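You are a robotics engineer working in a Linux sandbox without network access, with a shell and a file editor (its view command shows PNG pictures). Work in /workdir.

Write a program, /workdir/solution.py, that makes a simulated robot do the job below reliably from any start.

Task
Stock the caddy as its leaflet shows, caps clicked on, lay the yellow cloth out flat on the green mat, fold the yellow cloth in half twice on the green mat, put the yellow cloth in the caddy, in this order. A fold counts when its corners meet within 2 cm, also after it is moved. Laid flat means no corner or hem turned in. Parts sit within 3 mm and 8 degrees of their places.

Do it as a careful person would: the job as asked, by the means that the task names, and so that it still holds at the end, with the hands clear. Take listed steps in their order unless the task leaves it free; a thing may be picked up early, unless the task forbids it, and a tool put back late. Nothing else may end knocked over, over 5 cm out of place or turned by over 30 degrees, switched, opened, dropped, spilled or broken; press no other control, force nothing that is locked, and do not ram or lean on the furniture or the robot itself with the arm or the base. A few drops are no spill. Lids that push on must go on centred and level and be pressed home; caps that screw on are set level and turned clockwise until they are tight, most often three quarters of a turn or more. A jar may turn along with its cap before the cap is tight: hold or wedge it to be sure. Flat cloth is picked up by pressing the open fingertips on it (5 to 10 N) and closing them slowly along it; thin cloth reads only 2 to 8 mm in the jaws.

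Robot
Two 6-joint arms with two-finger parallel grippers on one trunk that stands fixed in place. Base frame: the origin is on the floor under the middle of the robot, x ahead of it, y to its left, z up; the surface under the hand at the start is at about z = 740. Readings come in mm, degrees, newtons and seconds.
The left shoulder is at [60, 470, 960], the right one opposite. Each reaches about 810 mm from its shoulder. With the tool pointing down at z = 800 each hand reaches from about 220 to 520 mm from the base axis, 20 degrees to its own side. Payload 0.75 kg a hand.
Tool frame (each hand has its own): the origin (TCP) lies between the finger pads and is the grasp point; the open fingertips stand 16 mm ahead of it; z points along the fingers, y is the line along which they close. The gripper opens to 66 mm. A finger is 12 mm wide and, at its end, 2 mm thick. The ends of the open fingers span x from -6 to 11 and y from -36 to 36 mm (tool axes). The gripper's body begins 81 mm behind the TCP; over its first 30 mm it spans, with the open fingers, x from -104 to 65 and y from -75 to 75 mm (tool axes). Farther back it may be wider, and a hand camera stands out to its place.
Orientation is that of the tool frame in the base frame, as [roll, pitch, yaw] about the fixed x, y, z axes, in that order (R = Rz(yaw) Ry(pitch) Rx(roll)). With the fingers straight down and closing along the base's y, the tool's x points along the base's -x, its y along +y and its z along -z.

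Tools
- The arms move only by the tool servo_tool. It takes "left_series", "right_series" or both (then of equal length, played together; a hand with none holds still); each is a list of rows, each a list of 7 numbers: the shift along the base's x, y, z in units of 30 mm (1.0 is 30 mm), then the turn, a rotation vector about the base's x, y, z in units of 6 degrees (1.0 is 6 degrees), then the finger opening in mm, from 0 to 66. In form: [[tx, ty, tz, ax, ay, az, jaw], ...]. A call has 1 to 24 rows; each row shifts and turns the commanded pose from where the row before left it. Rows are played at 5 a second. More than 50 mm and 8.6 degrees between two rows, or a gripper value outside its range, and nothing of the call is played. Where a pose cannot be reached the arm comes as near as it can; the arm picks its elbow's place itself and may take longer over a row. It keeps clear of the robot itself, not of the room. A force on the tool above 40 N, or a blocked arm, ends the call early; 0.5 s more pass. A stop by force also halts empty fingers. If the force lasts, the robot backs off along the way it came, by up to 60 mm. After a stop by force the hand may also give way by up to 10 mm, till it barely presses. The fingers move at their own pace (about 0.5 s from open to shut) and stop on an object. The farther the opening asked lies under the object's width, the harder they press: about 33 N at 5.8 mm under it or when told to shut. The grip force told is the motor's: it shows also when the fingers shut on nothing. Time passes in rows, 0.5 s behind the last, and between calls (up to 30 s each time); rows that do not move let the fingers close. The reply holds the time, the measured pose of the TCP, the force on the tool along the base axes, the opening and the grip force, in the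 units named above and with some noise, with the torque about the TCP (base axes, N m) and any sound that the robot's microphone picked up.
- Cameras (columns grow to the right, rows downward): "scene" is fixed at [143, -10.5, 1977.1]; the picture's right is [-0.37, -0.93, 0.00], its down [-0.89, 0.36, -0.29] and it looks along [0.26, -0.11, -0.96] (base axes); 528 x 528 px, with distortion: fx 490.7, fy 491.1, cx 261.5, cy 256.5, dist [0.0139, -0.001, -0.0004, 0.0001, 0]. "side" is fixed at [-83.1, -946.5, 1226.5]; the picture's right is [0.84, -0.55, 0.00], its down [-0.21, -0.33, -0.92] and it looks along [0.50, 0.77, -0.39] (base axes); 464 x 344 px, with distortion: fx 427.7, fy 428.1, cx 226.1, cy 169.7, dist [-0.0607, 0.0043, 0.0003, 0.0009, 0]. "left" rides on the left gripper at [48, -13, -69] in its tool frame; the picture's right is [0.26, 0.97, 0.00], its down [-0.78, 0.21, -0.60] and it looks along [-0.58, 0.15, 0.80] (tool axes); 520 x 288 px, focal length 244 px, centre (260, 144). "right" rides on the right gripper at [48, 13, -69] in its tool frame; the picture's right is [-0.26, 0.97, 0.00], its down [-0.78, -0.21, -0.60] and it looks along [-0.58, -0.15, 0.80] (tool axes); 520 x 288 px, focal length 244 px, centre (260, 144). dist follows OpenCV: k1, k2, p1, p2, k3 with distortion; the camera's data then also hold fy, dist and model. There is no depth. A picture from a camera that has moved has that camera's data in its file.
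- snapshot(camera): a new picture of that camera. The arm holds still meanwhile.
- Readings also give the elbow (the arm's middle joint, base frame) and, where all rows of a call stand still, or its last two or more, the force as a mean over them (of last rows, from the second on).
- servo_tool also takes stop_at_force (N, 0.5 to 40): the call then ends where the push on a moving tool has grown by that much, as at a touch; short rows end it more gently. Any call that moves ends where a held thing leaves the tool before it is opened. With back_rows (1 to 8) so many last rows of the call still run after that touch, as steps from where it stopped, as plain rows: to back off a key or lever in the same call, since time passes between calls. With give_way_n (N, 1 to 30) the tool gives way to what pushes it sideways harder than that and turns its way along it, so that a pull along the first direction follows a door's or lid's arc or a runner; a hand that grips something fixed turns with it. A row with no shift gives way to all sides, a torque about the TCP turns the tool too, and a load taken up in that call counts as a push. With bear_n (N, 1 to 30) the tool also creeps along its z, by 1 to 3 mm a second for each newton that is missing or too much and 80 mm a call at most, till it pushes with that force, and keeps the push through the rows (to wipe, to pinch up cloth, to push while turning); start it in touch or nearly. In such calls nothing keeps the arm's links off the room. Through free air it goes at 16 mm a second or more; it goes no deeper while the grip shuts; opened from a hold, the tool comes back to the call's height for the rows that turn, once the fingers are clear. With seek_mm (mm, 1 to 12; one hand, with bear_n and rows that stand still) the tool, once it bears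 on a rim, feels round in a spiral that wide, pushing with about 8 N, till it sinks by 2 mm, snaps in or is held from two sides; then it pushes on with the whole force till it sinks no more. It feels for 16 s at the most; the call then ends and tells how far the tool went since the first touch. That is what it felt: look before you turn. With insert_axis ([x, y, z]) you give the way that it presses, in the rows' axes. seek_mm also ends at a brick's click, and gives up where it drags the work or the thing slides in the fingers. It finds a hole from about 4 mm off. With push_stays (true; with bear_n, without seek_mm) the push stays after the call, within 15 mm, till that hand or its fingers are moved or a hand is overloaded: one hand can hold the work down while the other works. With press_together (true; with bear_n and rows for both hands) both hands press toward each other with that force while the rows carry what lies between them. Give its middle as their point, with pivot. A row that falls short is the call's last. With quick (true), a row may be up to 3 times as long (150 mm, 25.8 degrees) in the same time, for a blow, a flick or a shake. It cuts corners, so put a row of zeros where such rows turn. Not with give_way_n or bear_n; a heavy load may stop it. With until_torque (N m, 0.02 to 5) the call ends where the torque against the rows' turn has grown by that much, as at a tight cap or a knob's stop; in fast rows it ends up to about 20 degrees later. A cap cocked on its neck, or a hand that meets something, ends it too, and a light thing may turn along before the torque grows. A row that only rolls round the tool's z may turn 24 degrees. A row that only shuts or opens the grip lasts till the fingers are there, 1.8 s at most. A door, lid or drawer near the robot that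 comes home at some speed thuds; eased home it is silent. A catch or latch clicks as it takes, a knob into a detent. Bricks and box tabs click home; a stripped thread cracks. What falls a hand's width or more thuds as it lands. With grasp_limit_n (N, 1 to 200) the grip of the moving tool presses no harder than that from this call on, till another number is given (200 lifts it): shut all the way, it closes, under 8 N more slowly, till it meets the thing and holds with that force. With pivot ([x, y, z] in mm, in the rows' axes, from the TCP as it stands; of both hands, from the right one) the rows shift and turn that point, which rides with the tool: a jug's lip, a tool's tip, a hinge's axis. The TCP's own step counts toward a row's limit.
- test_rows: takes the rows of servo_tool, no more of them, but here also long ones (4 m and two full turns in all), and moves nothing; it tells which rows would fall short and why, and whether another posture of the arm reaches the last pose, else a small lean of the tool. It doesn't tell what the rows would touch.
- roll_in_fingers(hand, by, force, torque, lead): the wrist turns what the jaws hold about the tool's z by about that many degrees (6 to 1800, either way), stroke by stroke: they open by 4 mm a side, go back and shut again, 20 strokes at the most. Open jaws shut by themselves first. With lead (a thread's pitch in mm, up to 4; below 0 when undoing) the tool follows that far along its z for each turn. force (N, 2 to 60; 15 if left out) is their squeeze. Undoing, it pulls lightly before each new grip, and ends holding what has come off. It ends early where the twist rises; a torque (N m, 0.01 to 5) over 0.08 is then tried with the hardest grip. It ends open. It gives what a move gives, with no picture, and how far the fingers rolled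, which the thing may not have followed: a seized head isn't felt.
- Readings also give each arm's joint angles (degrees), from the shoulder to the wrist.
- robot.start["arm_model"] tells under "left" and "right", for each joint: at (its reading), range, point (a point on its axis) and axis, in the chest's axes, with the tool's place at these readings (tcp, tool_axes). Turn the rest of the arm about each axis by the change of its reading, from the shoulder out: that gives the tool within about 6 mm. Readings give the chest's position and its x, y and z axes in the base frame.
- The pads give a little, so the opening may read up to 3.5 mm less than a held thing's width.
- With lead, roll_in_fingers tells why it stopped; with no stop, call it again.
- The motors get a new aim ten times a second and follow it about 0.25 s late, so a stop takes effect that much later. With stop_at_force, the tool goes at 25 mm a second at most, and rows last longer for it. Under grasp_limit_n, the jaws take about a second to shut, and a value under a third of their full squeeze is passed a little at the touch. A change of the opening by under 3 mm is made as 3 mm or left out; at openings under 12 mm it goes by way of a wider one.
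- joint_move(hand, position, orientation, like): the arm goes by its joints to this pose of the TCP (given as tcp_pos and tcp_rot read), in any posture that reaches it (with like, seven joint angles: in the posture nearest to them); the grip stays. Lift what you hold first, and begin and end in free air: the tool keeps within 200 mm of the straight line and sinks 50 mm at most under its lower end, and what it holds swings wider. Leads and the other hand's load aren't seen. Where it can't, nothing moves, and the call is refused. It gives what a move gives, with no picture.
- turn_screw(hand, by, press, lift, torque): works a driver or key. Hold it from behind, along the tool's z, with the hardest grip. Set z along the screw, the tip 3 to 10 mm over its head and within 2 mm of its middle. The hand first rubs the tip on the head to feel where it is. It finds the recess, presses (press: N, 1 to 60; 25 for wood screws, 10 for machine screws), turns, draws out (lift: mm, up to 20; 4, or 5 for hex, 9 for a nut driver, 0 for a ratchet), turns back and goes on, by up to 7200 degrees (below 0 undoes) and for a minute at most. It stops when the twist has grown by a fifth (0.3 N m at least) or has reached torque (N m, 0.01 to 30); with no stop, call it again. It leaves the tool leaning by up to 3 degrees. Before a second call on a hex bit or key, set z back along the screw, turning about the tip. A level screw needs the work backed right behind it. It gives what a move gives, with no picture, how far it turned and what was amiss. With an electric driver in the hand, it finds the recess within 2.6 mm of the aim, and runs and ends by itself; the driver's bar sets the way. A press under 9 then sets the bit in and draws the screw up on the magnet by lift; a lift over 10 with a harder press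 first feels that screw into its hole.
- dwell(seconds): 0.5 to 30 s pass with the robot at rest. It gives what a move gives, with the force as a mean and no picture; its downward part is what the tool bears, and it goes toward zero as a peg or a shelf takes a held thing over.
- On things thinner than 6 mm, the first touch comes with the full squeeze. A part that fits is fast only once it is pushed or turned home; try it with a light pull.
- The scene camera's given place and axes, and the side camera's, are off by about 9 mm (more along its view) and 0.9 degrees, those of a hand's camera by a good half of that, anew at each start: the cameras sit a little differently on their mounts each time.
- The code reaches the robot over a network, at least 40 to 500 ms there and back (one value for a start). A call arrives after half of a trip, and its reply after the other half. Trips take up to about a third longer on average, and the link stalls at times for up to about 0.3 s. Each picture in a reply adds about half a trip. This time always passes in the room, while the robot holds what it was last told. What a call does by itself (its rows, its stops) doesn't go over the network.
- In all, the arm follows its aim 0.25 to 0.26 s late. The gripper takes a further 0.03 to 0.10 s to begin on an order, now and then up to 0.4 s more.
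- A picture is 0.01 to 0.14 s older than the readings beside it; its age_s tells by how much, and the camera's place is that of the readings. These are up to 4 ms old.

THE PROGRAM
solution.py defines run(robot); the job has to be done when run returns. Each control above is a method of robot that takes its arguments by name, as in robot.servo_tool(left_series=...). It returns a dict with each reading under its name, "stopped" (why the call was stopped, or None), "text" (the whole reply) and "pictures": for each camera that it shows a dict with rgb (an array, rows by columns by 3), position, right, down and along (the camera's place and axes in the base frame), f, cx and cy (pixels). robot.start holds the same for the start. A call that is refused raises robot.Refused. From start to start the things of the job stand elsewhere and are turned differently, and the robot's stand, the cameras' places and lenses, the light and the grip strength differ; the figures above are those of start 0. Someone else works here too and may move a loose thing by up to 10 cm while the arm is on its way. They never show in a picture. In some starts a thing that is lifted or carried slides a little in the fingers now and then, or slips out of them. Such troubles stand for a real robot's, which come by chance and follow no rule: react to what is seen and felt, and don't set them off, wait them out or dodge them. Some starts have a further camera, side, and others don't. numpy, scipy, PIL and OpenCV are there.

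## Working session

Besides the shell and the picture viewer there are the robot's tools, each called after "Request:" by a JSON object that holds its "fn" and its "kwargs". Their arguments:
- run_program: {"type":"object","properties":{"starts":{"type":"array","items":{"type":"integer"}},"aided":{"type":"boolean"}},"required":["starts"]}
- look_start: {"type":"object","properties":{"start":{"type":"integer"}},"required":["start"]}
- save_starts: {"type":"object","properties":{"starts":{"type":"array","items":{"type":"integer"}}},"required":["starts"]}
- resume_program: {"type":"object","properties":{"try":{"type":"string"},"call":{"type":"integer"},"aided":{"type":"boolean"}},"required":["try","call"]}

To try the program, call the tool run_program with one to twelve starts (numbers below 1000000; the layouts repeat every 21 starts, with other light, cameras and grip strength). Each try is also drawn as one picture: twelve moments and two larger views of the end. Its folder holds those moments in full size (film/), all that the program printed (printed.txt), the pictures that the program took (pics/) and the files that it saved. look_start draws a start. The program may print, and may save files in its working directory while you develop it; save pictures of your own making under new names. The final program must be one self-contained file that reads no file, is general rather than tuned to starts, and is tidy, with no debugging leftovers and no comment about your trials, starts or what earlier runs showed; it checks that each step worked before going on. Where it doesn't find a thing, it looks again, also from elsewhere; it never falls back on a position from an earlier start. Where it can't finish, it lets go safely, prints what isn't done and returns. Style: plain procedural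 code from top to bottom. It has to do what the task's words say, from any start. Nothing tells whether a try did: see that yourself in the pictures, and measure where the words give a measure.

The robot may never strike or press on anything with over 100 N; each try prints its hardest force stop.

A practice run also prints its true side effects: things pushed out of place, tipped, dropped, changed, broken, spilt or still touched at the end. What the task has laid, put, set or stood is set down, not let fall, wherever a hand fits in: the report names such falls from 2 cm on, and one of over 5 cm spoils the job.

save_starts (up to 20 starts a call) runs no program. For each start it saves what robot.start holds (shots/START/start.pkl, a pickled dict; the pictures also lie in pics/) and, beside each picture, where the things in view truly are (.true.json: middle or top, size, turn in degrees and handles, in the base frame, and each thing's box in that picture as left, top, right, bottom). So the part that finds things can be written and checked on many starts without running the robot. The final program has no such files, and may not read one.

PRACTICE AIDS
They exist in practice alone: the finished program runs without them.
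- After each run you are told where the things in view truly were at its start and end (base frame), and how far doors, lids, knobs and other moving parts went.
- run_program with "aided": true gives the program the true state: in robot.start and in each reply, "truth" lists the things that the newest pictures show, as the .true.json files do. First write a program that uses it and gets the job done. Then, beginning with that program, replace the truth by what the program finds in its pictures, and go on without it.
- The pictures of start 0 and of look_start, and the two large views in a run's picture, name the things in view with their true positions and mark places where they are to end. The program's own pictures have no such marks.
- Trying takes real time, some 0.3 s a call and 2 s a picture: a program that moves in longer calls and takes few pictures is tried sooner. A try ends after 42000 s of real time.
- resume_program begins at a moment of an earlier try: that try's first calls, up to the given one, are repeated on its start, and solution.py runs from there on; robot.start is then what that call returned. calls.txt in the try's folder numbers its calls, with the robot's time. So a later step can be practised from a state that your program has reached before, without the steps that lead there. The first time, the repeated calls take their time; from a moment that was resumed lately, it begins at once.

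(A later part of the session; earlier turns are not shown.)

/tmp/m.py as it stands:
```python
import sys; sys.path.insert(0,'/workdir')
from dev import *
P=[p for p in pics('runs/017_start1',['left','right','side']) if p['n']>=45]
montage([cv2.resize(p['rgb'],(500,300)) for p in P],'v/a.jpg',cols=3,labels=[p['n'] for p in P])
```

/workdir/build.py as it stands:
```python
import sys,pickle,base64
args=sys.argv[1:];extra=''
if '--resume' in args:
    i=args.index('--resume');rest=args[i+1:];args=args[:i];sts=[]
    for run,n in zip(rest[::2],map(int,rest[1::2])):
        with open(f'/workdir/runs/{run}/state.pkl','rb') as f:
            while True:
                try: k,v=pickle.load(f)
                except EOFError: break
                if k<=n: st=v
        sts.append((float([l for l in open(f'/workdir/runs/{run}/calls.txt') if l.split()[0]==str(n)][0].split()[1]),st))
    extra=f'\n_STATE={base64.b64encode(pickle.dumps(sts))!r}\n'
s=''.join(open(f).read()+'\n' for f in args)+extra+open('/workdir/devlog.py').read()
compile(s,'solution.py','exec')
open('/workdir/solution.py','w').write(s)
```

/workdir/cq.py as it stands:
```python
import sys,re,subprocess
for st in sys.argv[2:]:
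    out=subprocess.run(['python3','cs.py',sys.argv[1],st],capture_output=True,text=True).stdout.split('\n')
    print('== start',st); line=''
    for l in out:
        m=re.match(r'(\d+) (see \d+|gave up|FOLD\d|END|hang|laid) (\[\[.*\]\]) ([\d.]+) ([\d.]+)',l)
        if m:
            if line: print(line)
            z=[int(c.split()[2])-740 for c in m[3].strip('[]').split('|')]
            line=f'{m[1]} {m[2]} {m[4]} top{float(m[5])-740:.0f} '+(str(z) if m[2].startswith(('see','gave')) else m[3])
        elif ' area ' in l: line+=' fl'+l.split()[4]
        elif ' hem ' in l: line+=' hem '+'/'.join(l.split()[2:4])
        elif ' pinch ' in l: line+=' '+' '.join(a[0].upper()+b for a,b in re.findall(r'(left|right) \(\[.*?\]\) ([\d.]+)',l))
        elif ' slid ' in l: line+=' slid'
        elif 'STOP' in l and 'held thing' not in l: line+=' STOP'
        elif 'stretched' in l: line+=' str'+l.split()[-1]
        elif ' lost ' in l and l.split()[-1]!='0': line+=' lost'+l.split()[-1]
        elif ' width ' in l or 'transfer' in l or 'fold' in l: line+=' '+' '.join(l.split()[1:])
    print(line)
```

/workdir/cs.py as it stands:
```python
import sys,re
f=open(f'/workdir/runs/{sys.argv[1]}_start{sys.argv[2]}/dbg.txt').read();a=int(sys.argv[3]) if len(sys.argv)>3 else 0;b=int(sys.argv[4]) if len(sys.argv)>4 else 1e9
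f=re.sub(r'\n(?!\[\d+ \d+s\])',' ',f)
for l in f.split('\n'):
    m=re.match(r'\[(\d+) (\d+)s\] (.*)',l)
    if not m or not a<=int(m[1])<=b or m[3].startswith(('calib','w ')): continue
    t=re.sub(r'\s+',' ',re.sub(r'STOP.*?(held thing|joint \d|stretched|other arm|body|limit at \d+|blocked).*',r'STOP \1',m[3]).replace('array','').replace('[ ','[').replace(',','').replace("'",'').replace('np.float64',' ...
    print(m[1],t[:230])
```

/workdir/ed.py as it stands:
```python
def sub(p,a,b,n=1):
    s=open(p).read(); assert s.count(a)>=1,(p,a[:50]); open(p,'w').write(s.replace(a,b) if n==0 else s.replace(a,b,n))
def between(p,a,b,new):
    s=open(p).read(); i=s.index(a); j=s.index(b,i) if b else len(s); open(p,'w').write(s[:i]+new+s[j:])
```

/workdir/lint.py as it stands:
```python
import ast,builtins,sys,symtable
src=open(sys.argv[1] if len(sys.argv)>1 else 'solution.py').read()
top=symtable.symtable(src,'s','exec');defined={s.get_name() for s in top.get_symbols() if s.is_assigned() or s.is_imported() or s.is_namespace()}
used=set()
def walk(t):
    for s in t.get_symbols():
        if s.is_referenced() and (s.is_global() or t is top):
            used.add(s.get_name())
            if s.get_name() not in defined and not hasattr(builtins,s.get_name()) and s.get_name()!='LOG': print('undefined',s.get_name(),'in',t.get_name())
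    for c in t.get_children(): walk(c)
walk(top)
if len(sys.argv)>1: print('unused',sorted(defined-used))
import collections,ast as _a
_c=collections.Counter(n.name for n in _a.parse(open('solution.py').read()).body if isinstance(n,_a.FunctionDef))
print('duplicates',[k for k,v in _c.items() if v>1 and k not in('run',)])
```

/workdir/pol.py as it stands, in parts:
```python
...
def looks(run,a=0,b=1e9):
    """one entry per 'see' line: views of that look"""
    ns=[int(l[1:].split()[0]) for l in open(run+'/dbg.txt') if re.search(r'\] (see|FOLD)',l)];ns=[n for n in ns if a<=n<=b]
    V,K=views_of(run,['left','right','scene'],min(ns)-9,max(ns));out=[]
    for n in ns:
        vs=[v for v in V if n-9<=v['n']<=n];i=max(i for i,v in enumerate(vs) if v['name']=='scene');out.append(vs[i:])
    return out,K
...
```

View /workdir/v/a.jpg

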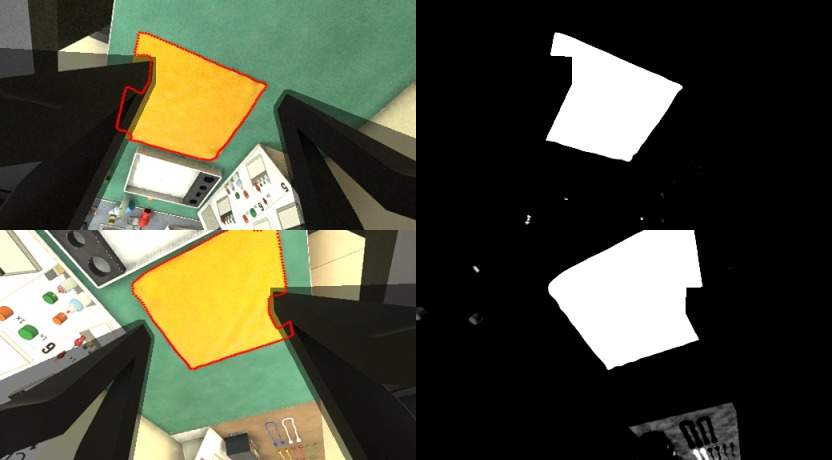

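```bash
cd /workdir && python3 - <<'E'
from ed import *
sub('pol.py','min(ns)-9,max(ns)','min(ns)-16,max(ns)'); sub('pol.py','if n-9<=','if n-16<=')
E
python3 cq.py 032 24 25 31 32 34 39 41 | grep -v width | sed -e 's/ top[0-9]*//; s/\[[-0-9, ]*\]//; s/see //; s/.(np.False_//; s/.(np.True_/T/; s/hem 260.None/-/' | awk '/==/{printf "\n%s: ",$3;next}{printf "%s | ",$0}' | sed -e 's/  */ /g' | cut -c1-1150; python3 pol.py 032 30:290:390 23:360:490 33:400:450
```

```text
24: 259 0 0.27 fl15.1 L4.2 | 278 1 0.53 fl25.9 hem 102 L9.8 R2.2 str355 | 307 2 0.44 fl12.4 hem 48 L1.9 R3.4 slid R0.0 | 341 3 0.39 fl19.7 - L2.5 | 360 4 0.42 fl41.8 L2.2 | 379 5 0.43 fl98.9 hem 84 L8.2 R2.5 str257 | 403 6 0.48 fl93.1 - L2.9 | 422 7 0.35 fl48.3 hem 68 L4.0 R3.1 slid L0.0 | 456 8 0.34 fl27.4 hem 98 L2.5 R2.5 str236 | 478 9 0.67 fl30.4 - L2.5 | 497 10 0.41 fl83.4 hem 58 L2.9 R3.0 str223 | 518 11 0.43 fl11.0 - L14.8 | 537 12 0.4 fl40.3 - L2.2 | 554 END 0.39 [[581 221 752|470 163 783|547 -32 753|488 49 754]] | 
25: 256 0 0.24 fl34.4 L9.4 | 275 1 0.32 fl20.3 hem 97 L10.1 R2.3 str312 fold: dropped [0.0 2.1] | 308 2 0.34 fl65.0 - L5.5 | 327 3 0.35 fl26.0 hem 120 L1.8 R2.1 str299 | 354 4 0.49 fl42.3 L2.6 | 373 5 0.33 fl37.2 hem 47 L15.9 R11.4 str239 | 395 6 0.86 fl18.3 slid | 407 7 0.99 fl12.4 slid | 419 8 0.95 fl9.7 slid | 431 9 0.99 fl10.5 hem 38 L2.1 R2.1 str231 | 452 10 0.94 fl14.3 slid | 464 11 0.99 fl13.0 slid | 476 12 1.0 fl7.3 L2.6 R2.6 | 497 FOLD1 0.52 [[428 -30 742|428 -28 741|421 267 741|420 261 743]] fl8.7 L5.7 | 519 FOLD2 0.29 [[413 263 758|430 97 742|411 259 741|417 238 741]] fl13.8 R5.7 | 535 hang 0.23 [[512 9 749|535 -129 759|514 11 741|527 -10 741]] | 538 laid 0.28 [[533 -183 760|566 -325 745|537 -176 745|548 -198 745]] | 546 FOLD2 0.3 [[533 -183 761|569 -325 745|536 -176 745|548 -198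 745]] fl11.3 fold: AGAIN | 551 0 0.3 fl8.1 R0.0 | 568 1 0.3 fl7.3 R0.0 | 585 2 0.3 fl8.0 R0.0 | 602 3 0.3 fl8.0 R3.4 | 622 4 0.24 fl30.5 - L8.1 | 641 5 0.3 fl49.4 hem 145 L2.1 R7.0 str254 | 662 6 0.41 fl76.4 - L2.3 | 681 7 0.31 fl55.5 hem 75 L3.4 R10.4 slid L0.0 | 715 8 0.31 fl73.3 L10.9 | 734 9 0.35 fl32.6 hem 51 L16.4 R5.7 str336 | 760 10 0.3 f
31: 241 0 0.26 fl22.7 L5.3 | 260 1 0.41 fl57.7 hem 85 lost7 L4.3 R1.7 slid L0.0 | 294 2 0.43 fl89.0 hem 87 L14.9 R2.3 str307 | 319 3 0.47 fl40.5 - L2.6 | 338 4 0.43 fl73.1 L4.0 | 357 5 0.34 fl47.2 - L11.6 | 376 6 0.3 fl42.5 - L3.3 | 395 7 0.29 fl69.1 hem 121 L2.0 R8.9 str337 | 426 8 0.43 fl31.3 - L2.6 | 445 9 0.38 fl74.3 hem 71 L3.3 R2.0 slid L0.0 | 479 10 0.37 fl68.1 L3.0 | 498 11 0.35 fl37.0 hem 51 L8.2 R2.3 str287 | 522 12 0.46 fl31.2 hem 76 L3.0 R2.3 STOP slid L3.0 str209 | 558 END 0.75 [[504 158 761|519 -72 755|269 -83 742|278 167 741]] | 
32: 766 0 0.27 fl47.0 L4.6 | 785 1 0.33 fl30.2 - L11.2 fold: dropped [0.7 65.3] | 804 2 0.32 fl30.3 L11.2 fold: dropped [0.0 65.3] | 823 3 0.33 fl30.2 lost18 L5.3 | 842 4 0.36 fl48.1 L1.7 | 861 5 0.32 fl35.7 hem 74 L10.2 R3.0 str200 | 882 6 0.43 fl20.4 - L2.6 | 901 7 0.46 fl75.1 hem 66 L2.6 R2.6 str289 | 927 8 0.39 fl71.8 - lost2 L2.6 | 946 9 0.44 fl73.6 hem 97 L2.0 R2.6 str274 | 969 10 0.65 fl30.7 - L2.6 | 988 11 0.51 fl47.8 hem 106 L10.9 R7.6 str240 | 1010 12 0.45 fl16.1 - L2.6 | 1027 END 0.45 [[397 76 746|419 196 741|496 365 746|483 155 741]] | 
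34: 299 0 0.3 fl60.3 L3.7 | 318 1 0.25 fl15.0 - L3.1 | 337 2 0.36 fl40.4 hem 70 L12.4 R3.1 slid R0.0 | 371 3 0.33 fl44.6 - L2.8 | 390 4 0.45 fl95.1 L6.5 | 409 5 0.29 fl51.7 - L2.5 | 428 6 0.43 fl138.4 hem 70 L3.1 R2.8 slid L2.5 str320 | 472 7 0.44 fl103.1 hem 81 L3.4 R2.2 STOP slid L0.0 | 506 8 0.41 fl115.3 hem 149 L12.4 R2.5 str203 | 528 9 0.67 fl14.1 hem 68 L3.4 R3.7 STOP slid L12.1 str159 | 567 10 0.67 fl16.7 - L9.9 fold: dropped [0.0 65.7] | 586 11 0.67 fl13.0 - L7.1 | 605 12 0.54 fl53.6 - L2.8 | 622 END 0.49 [[404 45 753|480 258 761|425 50 742|406 0 752]] | 
39: 285 0 0.24 fl13.9 L10.6 | 304 1 0.3 fl10.0 - L2.9 | 323 2 0.48 fl121.3 hem 56 L3.2 R2.9 slid L0.0 | 357 3 0.42 fl103.0 hem 71 L2.9 R2.9 str303 | 381 4 0.39 fl33.5 L2.6 | 400 5 0.46 fl53.0 hem 61 L2.9 R2.2 str291 | 424 6 0.54 fl72.1 hem 131 L2.9 R2.2 str299 | 446 7 0.52 fl141.3 - L2.6 | 465 8 0.35 fl97.9 hem 50 L2.2 R2.6 str225 | 486 9 0.89 fl36.7 slid | 498 10 0.97 fl23.0 STOP slid | 510 11 0.95 fl24.8 slid | 522 12 0.98 fl21.4 hem 119 L3.2 R2.6 str238 | 541 END 0.82 [[604 125 741|617 -120 741|363 -127 741|372 160 746]] | 
41: 232 0 0.26 fl28.7 L11.9 | 251 1 0.29 fl36.0 hem 61 L11.1 R0.0 R4.9 str336 | 289 2 0.42 fl44.2 - L2.7 | 308 3 0.45 fl76.9 hem 49 L5.4 R2.4 str232 | 330 4 0.79 fl9.6 slid | 342 5 0.93 fl15.0 slid | 354 6 0.93 fl11.9 slid | 366 7 0.96 fl15.8 hem 106 L2.4 R2.4 str260 | 387 8 0.86 fl11.5 slid | 399 9 0.99 fl8.3 slid | 411 10 0.99 fl7.8 L2.4 R2.4 | 432 FOLD1 0.51 [[429 266 741|435 -20 741|435 -23 744|433 269 753]] fl6.2 L3.8 | 454 FOLD2 0.28 [[426 265 741|417 280 747|422 314 749|432 261 745]] fl5.4 STOP STOP R3.2 | 470 hang 0.21 [[525 -81 741|519 -54 757|521 -26 756|520 -85 746]] | 473 laid 0.3 [[555 -275 745|557 -173 759|552 -165 770|535 -269 748]] | 481 FOLD2 0.31 [[556 -273 745|557 -173 759|552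 -165 770|535 -268 748]] fl12.9 fold: AGAIN | 486 0 0.31 fl12.1 R5.7 | 506 1 0.14 fl17.8 - L12.2 | 525 2 0.16 fl14.9 - L19.4 | 544 3 0.27 fl41.5 - L8.1 | 563 4 0.36 fl45.7 hem 116 L3.0 R3.5 slid R0.0 | 597 5 0.36 fl26.7 L2.7 | 616 6 0.37 fl40.3 hem 88 L6.5 R2.7 str261 | 640 7 0.51 fl81.1 hem 71 L2.7 R3.2 str162 | 661 8 0.55 fl27.3 - lost40 L4.6 | 680 9 0.41 fl25.8 hem 58 L7.0 R3.5 slid R0.0 | 714 10 0.38 fl58.7 hem 52 L4.1 R3.5 slid L0.0 slid
```

View /workdir/v/a.jpg

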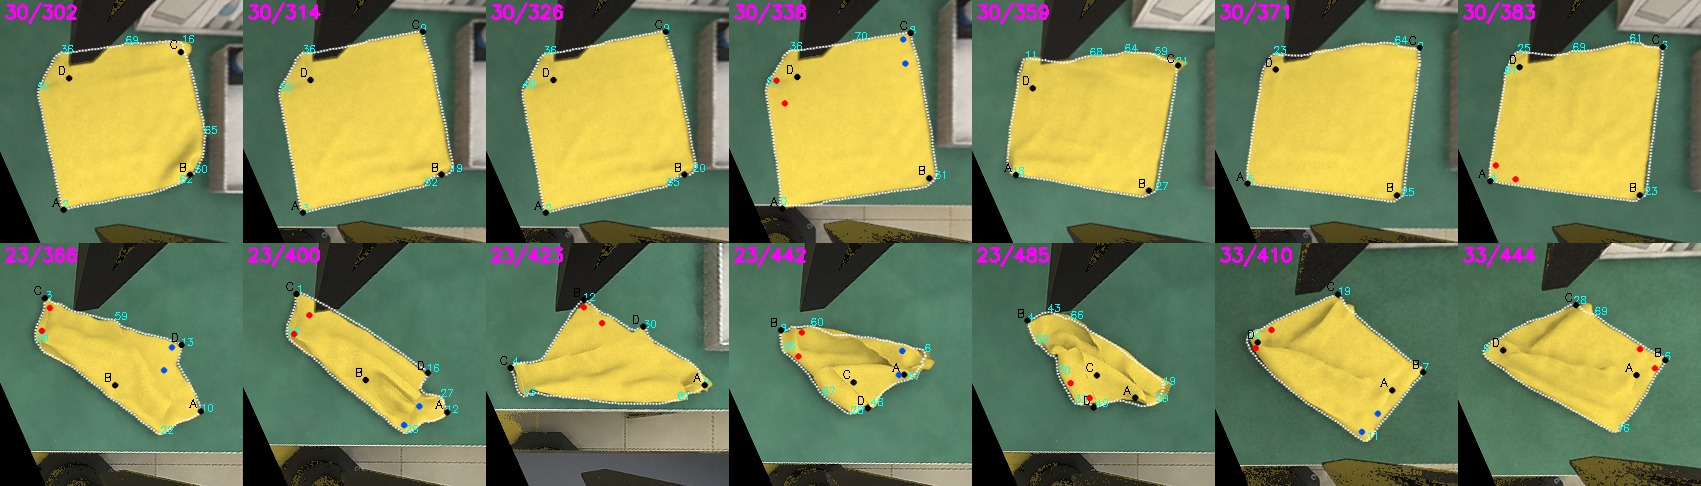

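```bash
cd /workdir && wc -l src/*.py && cat b.sh
```

```text
  264 src/calib.py
   96 src/cam.py
  314 src/cloth.py
  383 src/fold.py
  103 src/kin.py
   39 src/main.py
  175 src/motion.py
  187 src/parts.py
  457 src/stock.py
   44 src/survey.py
 2062 total
#!/bin/sh
# b.sh exp/x.py : library + experiment -> solution.py
cd /workdir; L=""; for m in kin cam motion calib survey parts stock cloth fold main; do [ -f src/$m.py ] && L="$L src/$m.py"; done
python3 build.py $L "$@"
python3 lint.py
```

```bash
cd /workdir && cat src/cloth.py
```

```text
# ---------------------------------------------------------------- seeing the cloth

SIDE = 294.0
CELL = 1.5
LEFTWARD = {"left": 1, "right": -1}
HEAPED, FLAT = (2, 12, 24, 36), (2,)  # the heights at which the cloth is looked for


def learn_scene():
    """Puts the scene camera right on the caddy, and finds the mat's front edge with it."""
    raw = look("scene")
    fits = [fitted_to_caddy(view, (6, 4, 2.5)) for view in aimed_at_caddy(raw, 2.5, 3)]
    view = max(fits, key=lambda fit: len(fit[1][0]))[0]
    S["model"]["scene"] = np.r_[turn_vector(raw["R"].T @ view["R"]), raw["R"].T @ (view["t"] - raw["t"])]
    learn_colour_cast("scene", [view])
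    xs, ys = S["caddy"][0] + np.arange(-330, -140), S["caddy"][1] + np.arange(-100, 400, 20)
    places = np.dstack([*np.meshgrid(xs, ys), np.full((len(ys), len(xs)), TABLE)])
    mat = ndimage.minimum_filter1d(sample(mat_colour(view), project(view, places)) > 0.5, 9)
    S["front"] = np.percentile([xs[row.argmax()] - 4 for row in mat if row.any()], 30)
    dbg("scene", S["model"]["scene"], [len(f[1][0]) for f in fits], S["front"], S["caddy"])


def on_mat(depth, aside):
    """The place on the mat so far behind its front edge and so far left of the caddy's middle."""
    return np.array([S["front"] + depth, S["caddy"][1] + aside, TABLE])


def cloth_chart(views, middle, heights, reach=330):
    """The table seen from above round a place: which cells hold the cloth, and where the first cell lies.

    A cell holds it if, at one of the heights, no view shows the mat there and one shows cloth; two must higher up."""
    steps = np.arange(-reach, reach, CELL)
    places = np.dstack([*np.meshgrid(middle[0] + steps, middle[1] + steps), np.full((len(steps),) * 2, TABLE)])
    maps = [np.dstack([(1 + colour_map(view, colour)) * view["free"] for colour in ("cloth", "mat")]).astype(np.float32)
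            for view in views]
    cloth = 0
    for height in heights:
        seen = np.sort([cv2.remap(both, project(view, places + height * UP).astype(np.float32), None, cv2.INTER_LINEAR) - 1
                        for view, both in zip(views, maps)], 0)[-2:]
        agreed = seen[-1 if height == heights[0] else 0, ..., 0]
        cloth = np.maximum(cloth, np.minimum(agreed, 1 - seen[-1, ..., 1]))
    labels, count = ndimage.label(ndimage.binary_closing((cloth > 0.35) & (places[..., 0] > S["front"]), iterations=2))
    largest = 1 + np.argmax(np.bincount(labels.ravel(), minlength=2)[1:])
    return ndimage.binary_fill_holes(labels == largest), places[0, 0]


def depth_map(chart):
    """A function that tells how far points lie inside the cloth's outline."""
    depth = CELL * (ndimage.distance_transform_edt(chart[0]) - ndimage.distance_transform_edt(~chart[0]))
    return lambda points: sample(depth, (points - chart[1])[..., :2] / CELL, -99.0)


def area_of(chart):
    """The cloth's outline as a share of its whole area."""
    return chart[0].sum() * (CELL / SIDE)**2


def middle_of(chart):
    return chart[1] + CELL * at(ndimage.center_of_mass(chart[0])[::-1], 0)


def outline_of(chart):
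    """Points 2 mm apart round the cloth, anticlockwise."""
    contour = max(cv2.findContours(chart[0].astype(np.uint8), cv2.RETR_EXTERNAL, cv2.CHAIN_APPROX_NONE)[0], key=len)
    points = chart[1] + CELL * np.c_[ndimage.gaussian_filter1d(contour[::-1, 0] + 0.0, 1, axis=0, mode="wrap"), np.zeros(len(contour))]
    way = np.r_[0, np.cumsum(np.linalg.norm(np.diff(points, axis=0), axis=1))]
    return np.column_stack([np.interp(np.arange(0, way[-1], 2), way, column) for column in points.T])


def tips_of(outline):
    """The outline's points that stick out: index, and how unlike a clean corner each is."""
    def arms(reach):
        return [(np.roll(outline, k, 0) - outline) / np.linalg.norm(np.roll(outline, k, 0) - outline, axis=1)[:, None]
                for k in (-reach, reach)]

    angles = [np.degrees(np.arctan2(np.cross(a, b)[:, 2], (a * b).sum(1))) % 360 for a, b in map(arms, (7, 14, 26))]
    sharpness = (angles[0] + angles[1]) / 2
    found = np.flatnonzero((sharpness == ndimage.minimum_filter1d(sharpness, 25, mode="wrap")) & (sharpness < 166))
    return [(i, np.mean([max(angle[i] - 97, 0.6 * (87 - angle[i]), 0) for angle in angles])) for i in found]


def rectangle_of(outline):
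    """The corners, anticlockwise, of the four straight sides that fit an outline, and how far each lies off it."""
    corners = np.c_[cv2.boxPoints(cv2.minAreaRect(outline[:, :2].astype(np.float32))), np.full(4, TABLE)]
    corners = corners[np.argsort([heading(corner - corners.mean(0)) for corner in corners])]
    for width in (25, 8):
        lines = []
        for a, b in zip(corners, np.roll(corners, -1, 0)):
            share, off = (outline - a) @ (b - a) / np.sum((b - a)**2), np.cross(unit(b - a), outline - a)[:, 2]
            near = (np.abs(share - 0.5) < 0.44) & (np.abs(off) < width)
            slope, start = np.polyfit(share[near], off[near], 1) if near.sum() > 15 else (0, 0)
            ends = [[*(end + by * np.cross(UP, unit(b - a)))[:2], 1] for end, by in ((a, start), (b, start + slope))]
            lines.append(np.cross(*ends))
        meets = np.cross(np.roll(lines, 1, 0), lines)
        corners = np.c_[meets[:, :2] / meets[:, 2:], np.full(4, TABLE)]
    rim = np.vstack([np.linspace(a, b, 60, endpoint=False) for a, b in zip(corners, np.roll(corners, -1, 0))])
    gaps = np.linalg.norm(rim[:, None] - outline, axis=2)
    return corners, max(gaps.min(1).max(), gaps.min(0).max())


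def sides_of(corners):
    return np.linalg.norm(np.roll(corners, -1, 0) - corners, axis=1)


def overlook(hand, middle):
    """The cost and pose for a hand's camera to have the whole cloth in view between the fingers, from its own side."""
    camera, options = camera_in_tool(hand), []
    for azimuth in range(26, 111, 14):
        for lean in range(-8, 21, 7):
            for distance in (400, 450, 500):
                R = tool_frame(-azimuth * LEFTWARD[hand], lean)
                aim = middle - R @ [30, 24 * LEFTWARD[hand], 0]
                pose = pose_with(camera["t"] + distance * camera["R"][:, 2], aim, R)
                options.append((strain(hand, pose) + abs(azimuth - 82) / 5 + abs(lean) / 3 + abs(distance - 480) / 12, pose))
    return min(options, key=lambda option: option[0])


def find_cloth():
    """Looks at the cloth with the scene camera and the hands' cameras. Returns the views and its middle."""
    swing(PARKED, OPEN)
    views = [look("scene")]
    for search in (None, on_mat(200, 300), on_mat(200, 560), on_mat(170, 0)):
        if search is not None:
            hand = "left" if search[1] > S["caddy"][1] + 100 else "right"
            views.append(look_from(hand, overlook(hand, search)[1]))
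        chart = cloth_chart(views, on_mat(250, 270), (10,), 520)
        if area_of(chart) > 0.05:
            break
    else:
        raise Stuck("the cloth is nowhere to be seen")
    middle = middle_of(chart)
    for _ in range(2):
        options = {hand: overlook(hand, middle) for hand in HANDS}
        hands = [hand for hand in HANDS if options[hand][0] < 150]
        swing({hand: options[hand][1] if hand in hands else PARKED[hand] for hand in HANDS}, OPEN)
        views += [look(hand) for hand in hands]
        aimed, middle = middle, middle_of(cloth_chart(views, middle, (10,)))
        if np.linalg.norm(middle - aimed) < 14:
            break
    return views, middle


def hem_reach(middle, outward):
    """How far beyond a place the scene camera shows the cloth's edge, at several points along it; nan where hidden."""
    view, steps = look("scene"), np.arange(-45, 25, 0.5)
    along = np.arange(-50, 51, 10)[:, None] * np.cross(outward, UP)
    pixels = project(view, middle + steps[:, None, None] * outward + along + 4 * UP)
    cloth, mat = (sample(colour_map(view, colour), pixels) for colour in ("cloth", "mat"))
    clear = (cloth[:8].mean(0) > 0.7) & (mat[-8:].mean(0) > 0.7)
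    return np.where(clear, steps[0] + (cloth + 1 - mat).sum(0) / 4, np.nan)


def has_moved(views, middle, hands):
    """True if these hands' cameras now see bare mat where the views showed the cloth."""
    before = ndimage.binary_erosion(cloth_chart(views, middle, HEAPED)[0], iterations=7)
    now = cloth_chart(views + [look(hand) for hand in hands], middle, HEAPED)[0]
    dbg("lost", round((before & ~now).sum() * CELL**2))
    return (before & ~now).sum() * CELL**2 > 400


# ---------------------------------------------------------------- handling the cloth

FINGERTIP = np.array([5.0, 0, TIP])
PINCH_OPENING = 50.0
SHUT = 1.0  # the opening asked for on cloth: a harder squeeze would crease it
TWO_LAYERS = 2.9  # a pinch that reads more than this holds more than one layer
GRIPPER = np.vstack(gripper_pieces(PINCH_OPENING))


def tip_pose(place, azimuth, lean):
    """The pose that puts the lowest part of the fingers' ends at a place."""
    return pose_with(FINGERTIP + [np.clip(lean / 3, -5, 5), 0, 0], place, tool_frame(azimuth, lean))


def tip_of(hand):
    p, R = tool_pose(hand)
    return p + R @ FINGERTIP


def holds(hand):
    return SHUT + 0.6 < reading(hand, "gripper_width") < 25


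def stance(hand, places, azimuth):
    """How awkward it is to have the fingertips at these places with this azimuth, and the best lean for it."""
    options = []
    for lean in range(0, 41, 5):
        poses = [tip_pose(place, azimuth, lean) for place in places]
        cost = lean / 4 + max(strain(hand, pose) for pose in poses)
        if cost < min(options, default=(999,))[0]:
            room = min(clearance(GRIPPER @ pose[1].T + pose[0]) for pose in poses)
            options.append((cost + 12 * max(0, 10 - room), lean))
    return min(options)


def hands_apart(poses):
    clouds = [GRIPPER[::3] @ R.T + p for p, R in poses.values()]
    return np.linalg.norm(clouds[0][:, None] - clouds[1], axis=2).min()


def hover(poses, opening):
    return swing({hand: shifted(pose, 110 * UP) for hand, pose in poses.items()}, opening)


def touch_down(poses, force):
    """Brings the fingertips down on the cloth and has them bear on it. False if something was in the way."""
    return all(follow({hand: [shifted(pose, height * UP)] for hand, pose in poses.items()}, step=26)
               for height in (28, 10, 1)) and press(poses, force)


def lift_off(hands, by=110):
    follow({hand: [shifted(tool_pose(hand), by * UP)] for hand in hands}, step=30)


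def close_on_cloth(hands, shift=np.zeros(3)):
    """Closes the fingers slowly and gently, shifting the tool meanwhile. True if all these hands then hold something."""
    jaws = np.arange(SHUT, max(S["jaw"][hand] for hand in hands) - 3, 4)[::-1]
    row = [*(shift / len(jaws) / 30 - 0.004 * UP), 0, 0, 0]
    send({hand: np.array([[*row, jaw] for jaw in jaws]) for hand in hands}, grasp_limit_n=12)
    still(hands, [SHUT] * 2)
    dbg("pinch", [(h, tip_of(h), reading(h, "gripper_width")) for h in hands])
    return all(holds(hand) for hand in hands)


def pinch(poses, force=7):
    """Presses the open fingertips on the cloth at these poses and closes them along it. True if all hold it."""
    return touch_down(poses, force) and close_on_cloth(poses)


def let_go(hands, opening=34, rise=110):
    """Opens the fingers and draws them back along their own line."""
    still(hands, np.linspace(12, opening, 4))
    follow({hand: [shifted(tool_pose(hand), -25 * tool_pose(hand)[1][:, 2])] for hand in hands}, step=14)
    lift_off(hands, rise)


def drag(poses, shifts, force):
    """Bears on the cloth at these poses and draws its top layer along."""
    if touch_down(poses, force):
        follow({hand: [shifted(tool_pose(hand), shifts[hand])] for hand in poses}, step=8, push=-force * UP)
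        dbg("slid", [(h, tip_of(h) - poses[h][0] - shifts[h]) for h in poses])


def slide(strokes, force=6):
    """Presses shut fingertips on the cloth and draws it along. A stroke is a start and an end for a hand."""
    starts = {}
    for hand, stroke in strokes.items():
        (cost, lean), azimuth = min((stance(hand, stroke, radial(hand, stroke[0]) + by), radial(hand, stroke[0]) + by)
                                    for by in (0, 25, -25, 50, -50))
        if cost < 150:
            starts[hand] = tip_pose(stroke[0], azimuth, lean)
    if starts and hover(starts, 0):
        drag(starts, {hand: strokes[hand][1] - strokes[hand][0] for hand in starts}, force)
        lift_off(starts)


def held_line():
    """The middle of the line between both hands' fingertips, the yaw square to it, and half its length."""
    left, right = tip_of("left"), tip_of("right")
    return (left + right) / 2, wrap(heading(left - right) - 90), np.linalg.norm(left - right) / 2


def stretch():
    """Draws the hands apart until the cloth between them holds them back."""
    for step in range(16):
        _, yaw, before = held_line()
        done = follow({hand: [shifted(tool_pose(hand), 7 * side * towards(yaw + 90))] for hand, side in LEFTWARD.items()})
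        half = held_line()[2]
        if not done or step and half - before < 4.5 or half > 0.62 * SIDE:
            break
    dbg("stretched", step, round(2 * half))


def carried(hand, place, R):
    """A pose with the fingertips at a place, tipped away from the shoulder as far as the arm's reach asks."""
    across = np.cross(towards(radial(hand, place)), UP)
    for by in range(0, 60, 2):
        pose = pose_with(FINGERTIP, place, turn(by * across) @ R)
        if wrist_span(hand, pose) < 578:
            break
    return pose


def line_poses(middle, yaw, half, tilt=0):
    """Poses for both hands at the ends of a line: its middle, the yaw square to it, half its length, the fingers' tilt."""
    lean = max(6, (110 - half) * 0.7)
    return {hand: carried(hand, middle + side * half * towards(yaw + 90),
                          turn(-tilt * towards(yaw + 90)) @ tool_frame(yaw - 87 * side, lean)) for hand, side in LEFTWARD.items()}


def carry(stations, step=28):
    """Leads both hands through stations, each of which has a pose for either."""
    return follow({hand: [station[hand] for station in stations] for hand in HANDS}, step=step)


def trail(end, direction, length, tilt=0, run_up=0):
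    """The way, with the fingers' tilt, that lays down what hangs so far from the fingertips and ends at a place.

    Over the run-up only the hem touches and is drawn along."""
    return [(end - back * direction + height * UP, share * tilt) for back, height, share in (
        (1.1 * length + run_up, length + 25, 0), (1.08 * length + run_up, length, 0), (0.88 * length, 0.82 * length, 0.3),
        (0.45 * length, 0.34 * length + 8, 0.8), (0.18 * length, 0.1 * length + 16, 1), (0, 20, 1))]


def set_down(hands):
    """Lowers whatever these hands hold of the cloth onto the mat, and lets go."""
    for hand in hands:
        if holds(hand):
            (_, R), tip, goal = tool_pose(hand), tip_of(hand), on_mat(150, 280 + 70 * LEFTWARD[hand])
            if tip[2] > TABLE + 30:
                go(hand, *[carried(hand, at(goal, z), tool_frame(radial(hand, goal), 0)) for z in (max(tip[2], TABLE + 150), TABLE + 35)], step=28)
        let_go([hand])
        swing({hand: PARKED[hand]}, OPEN)
```

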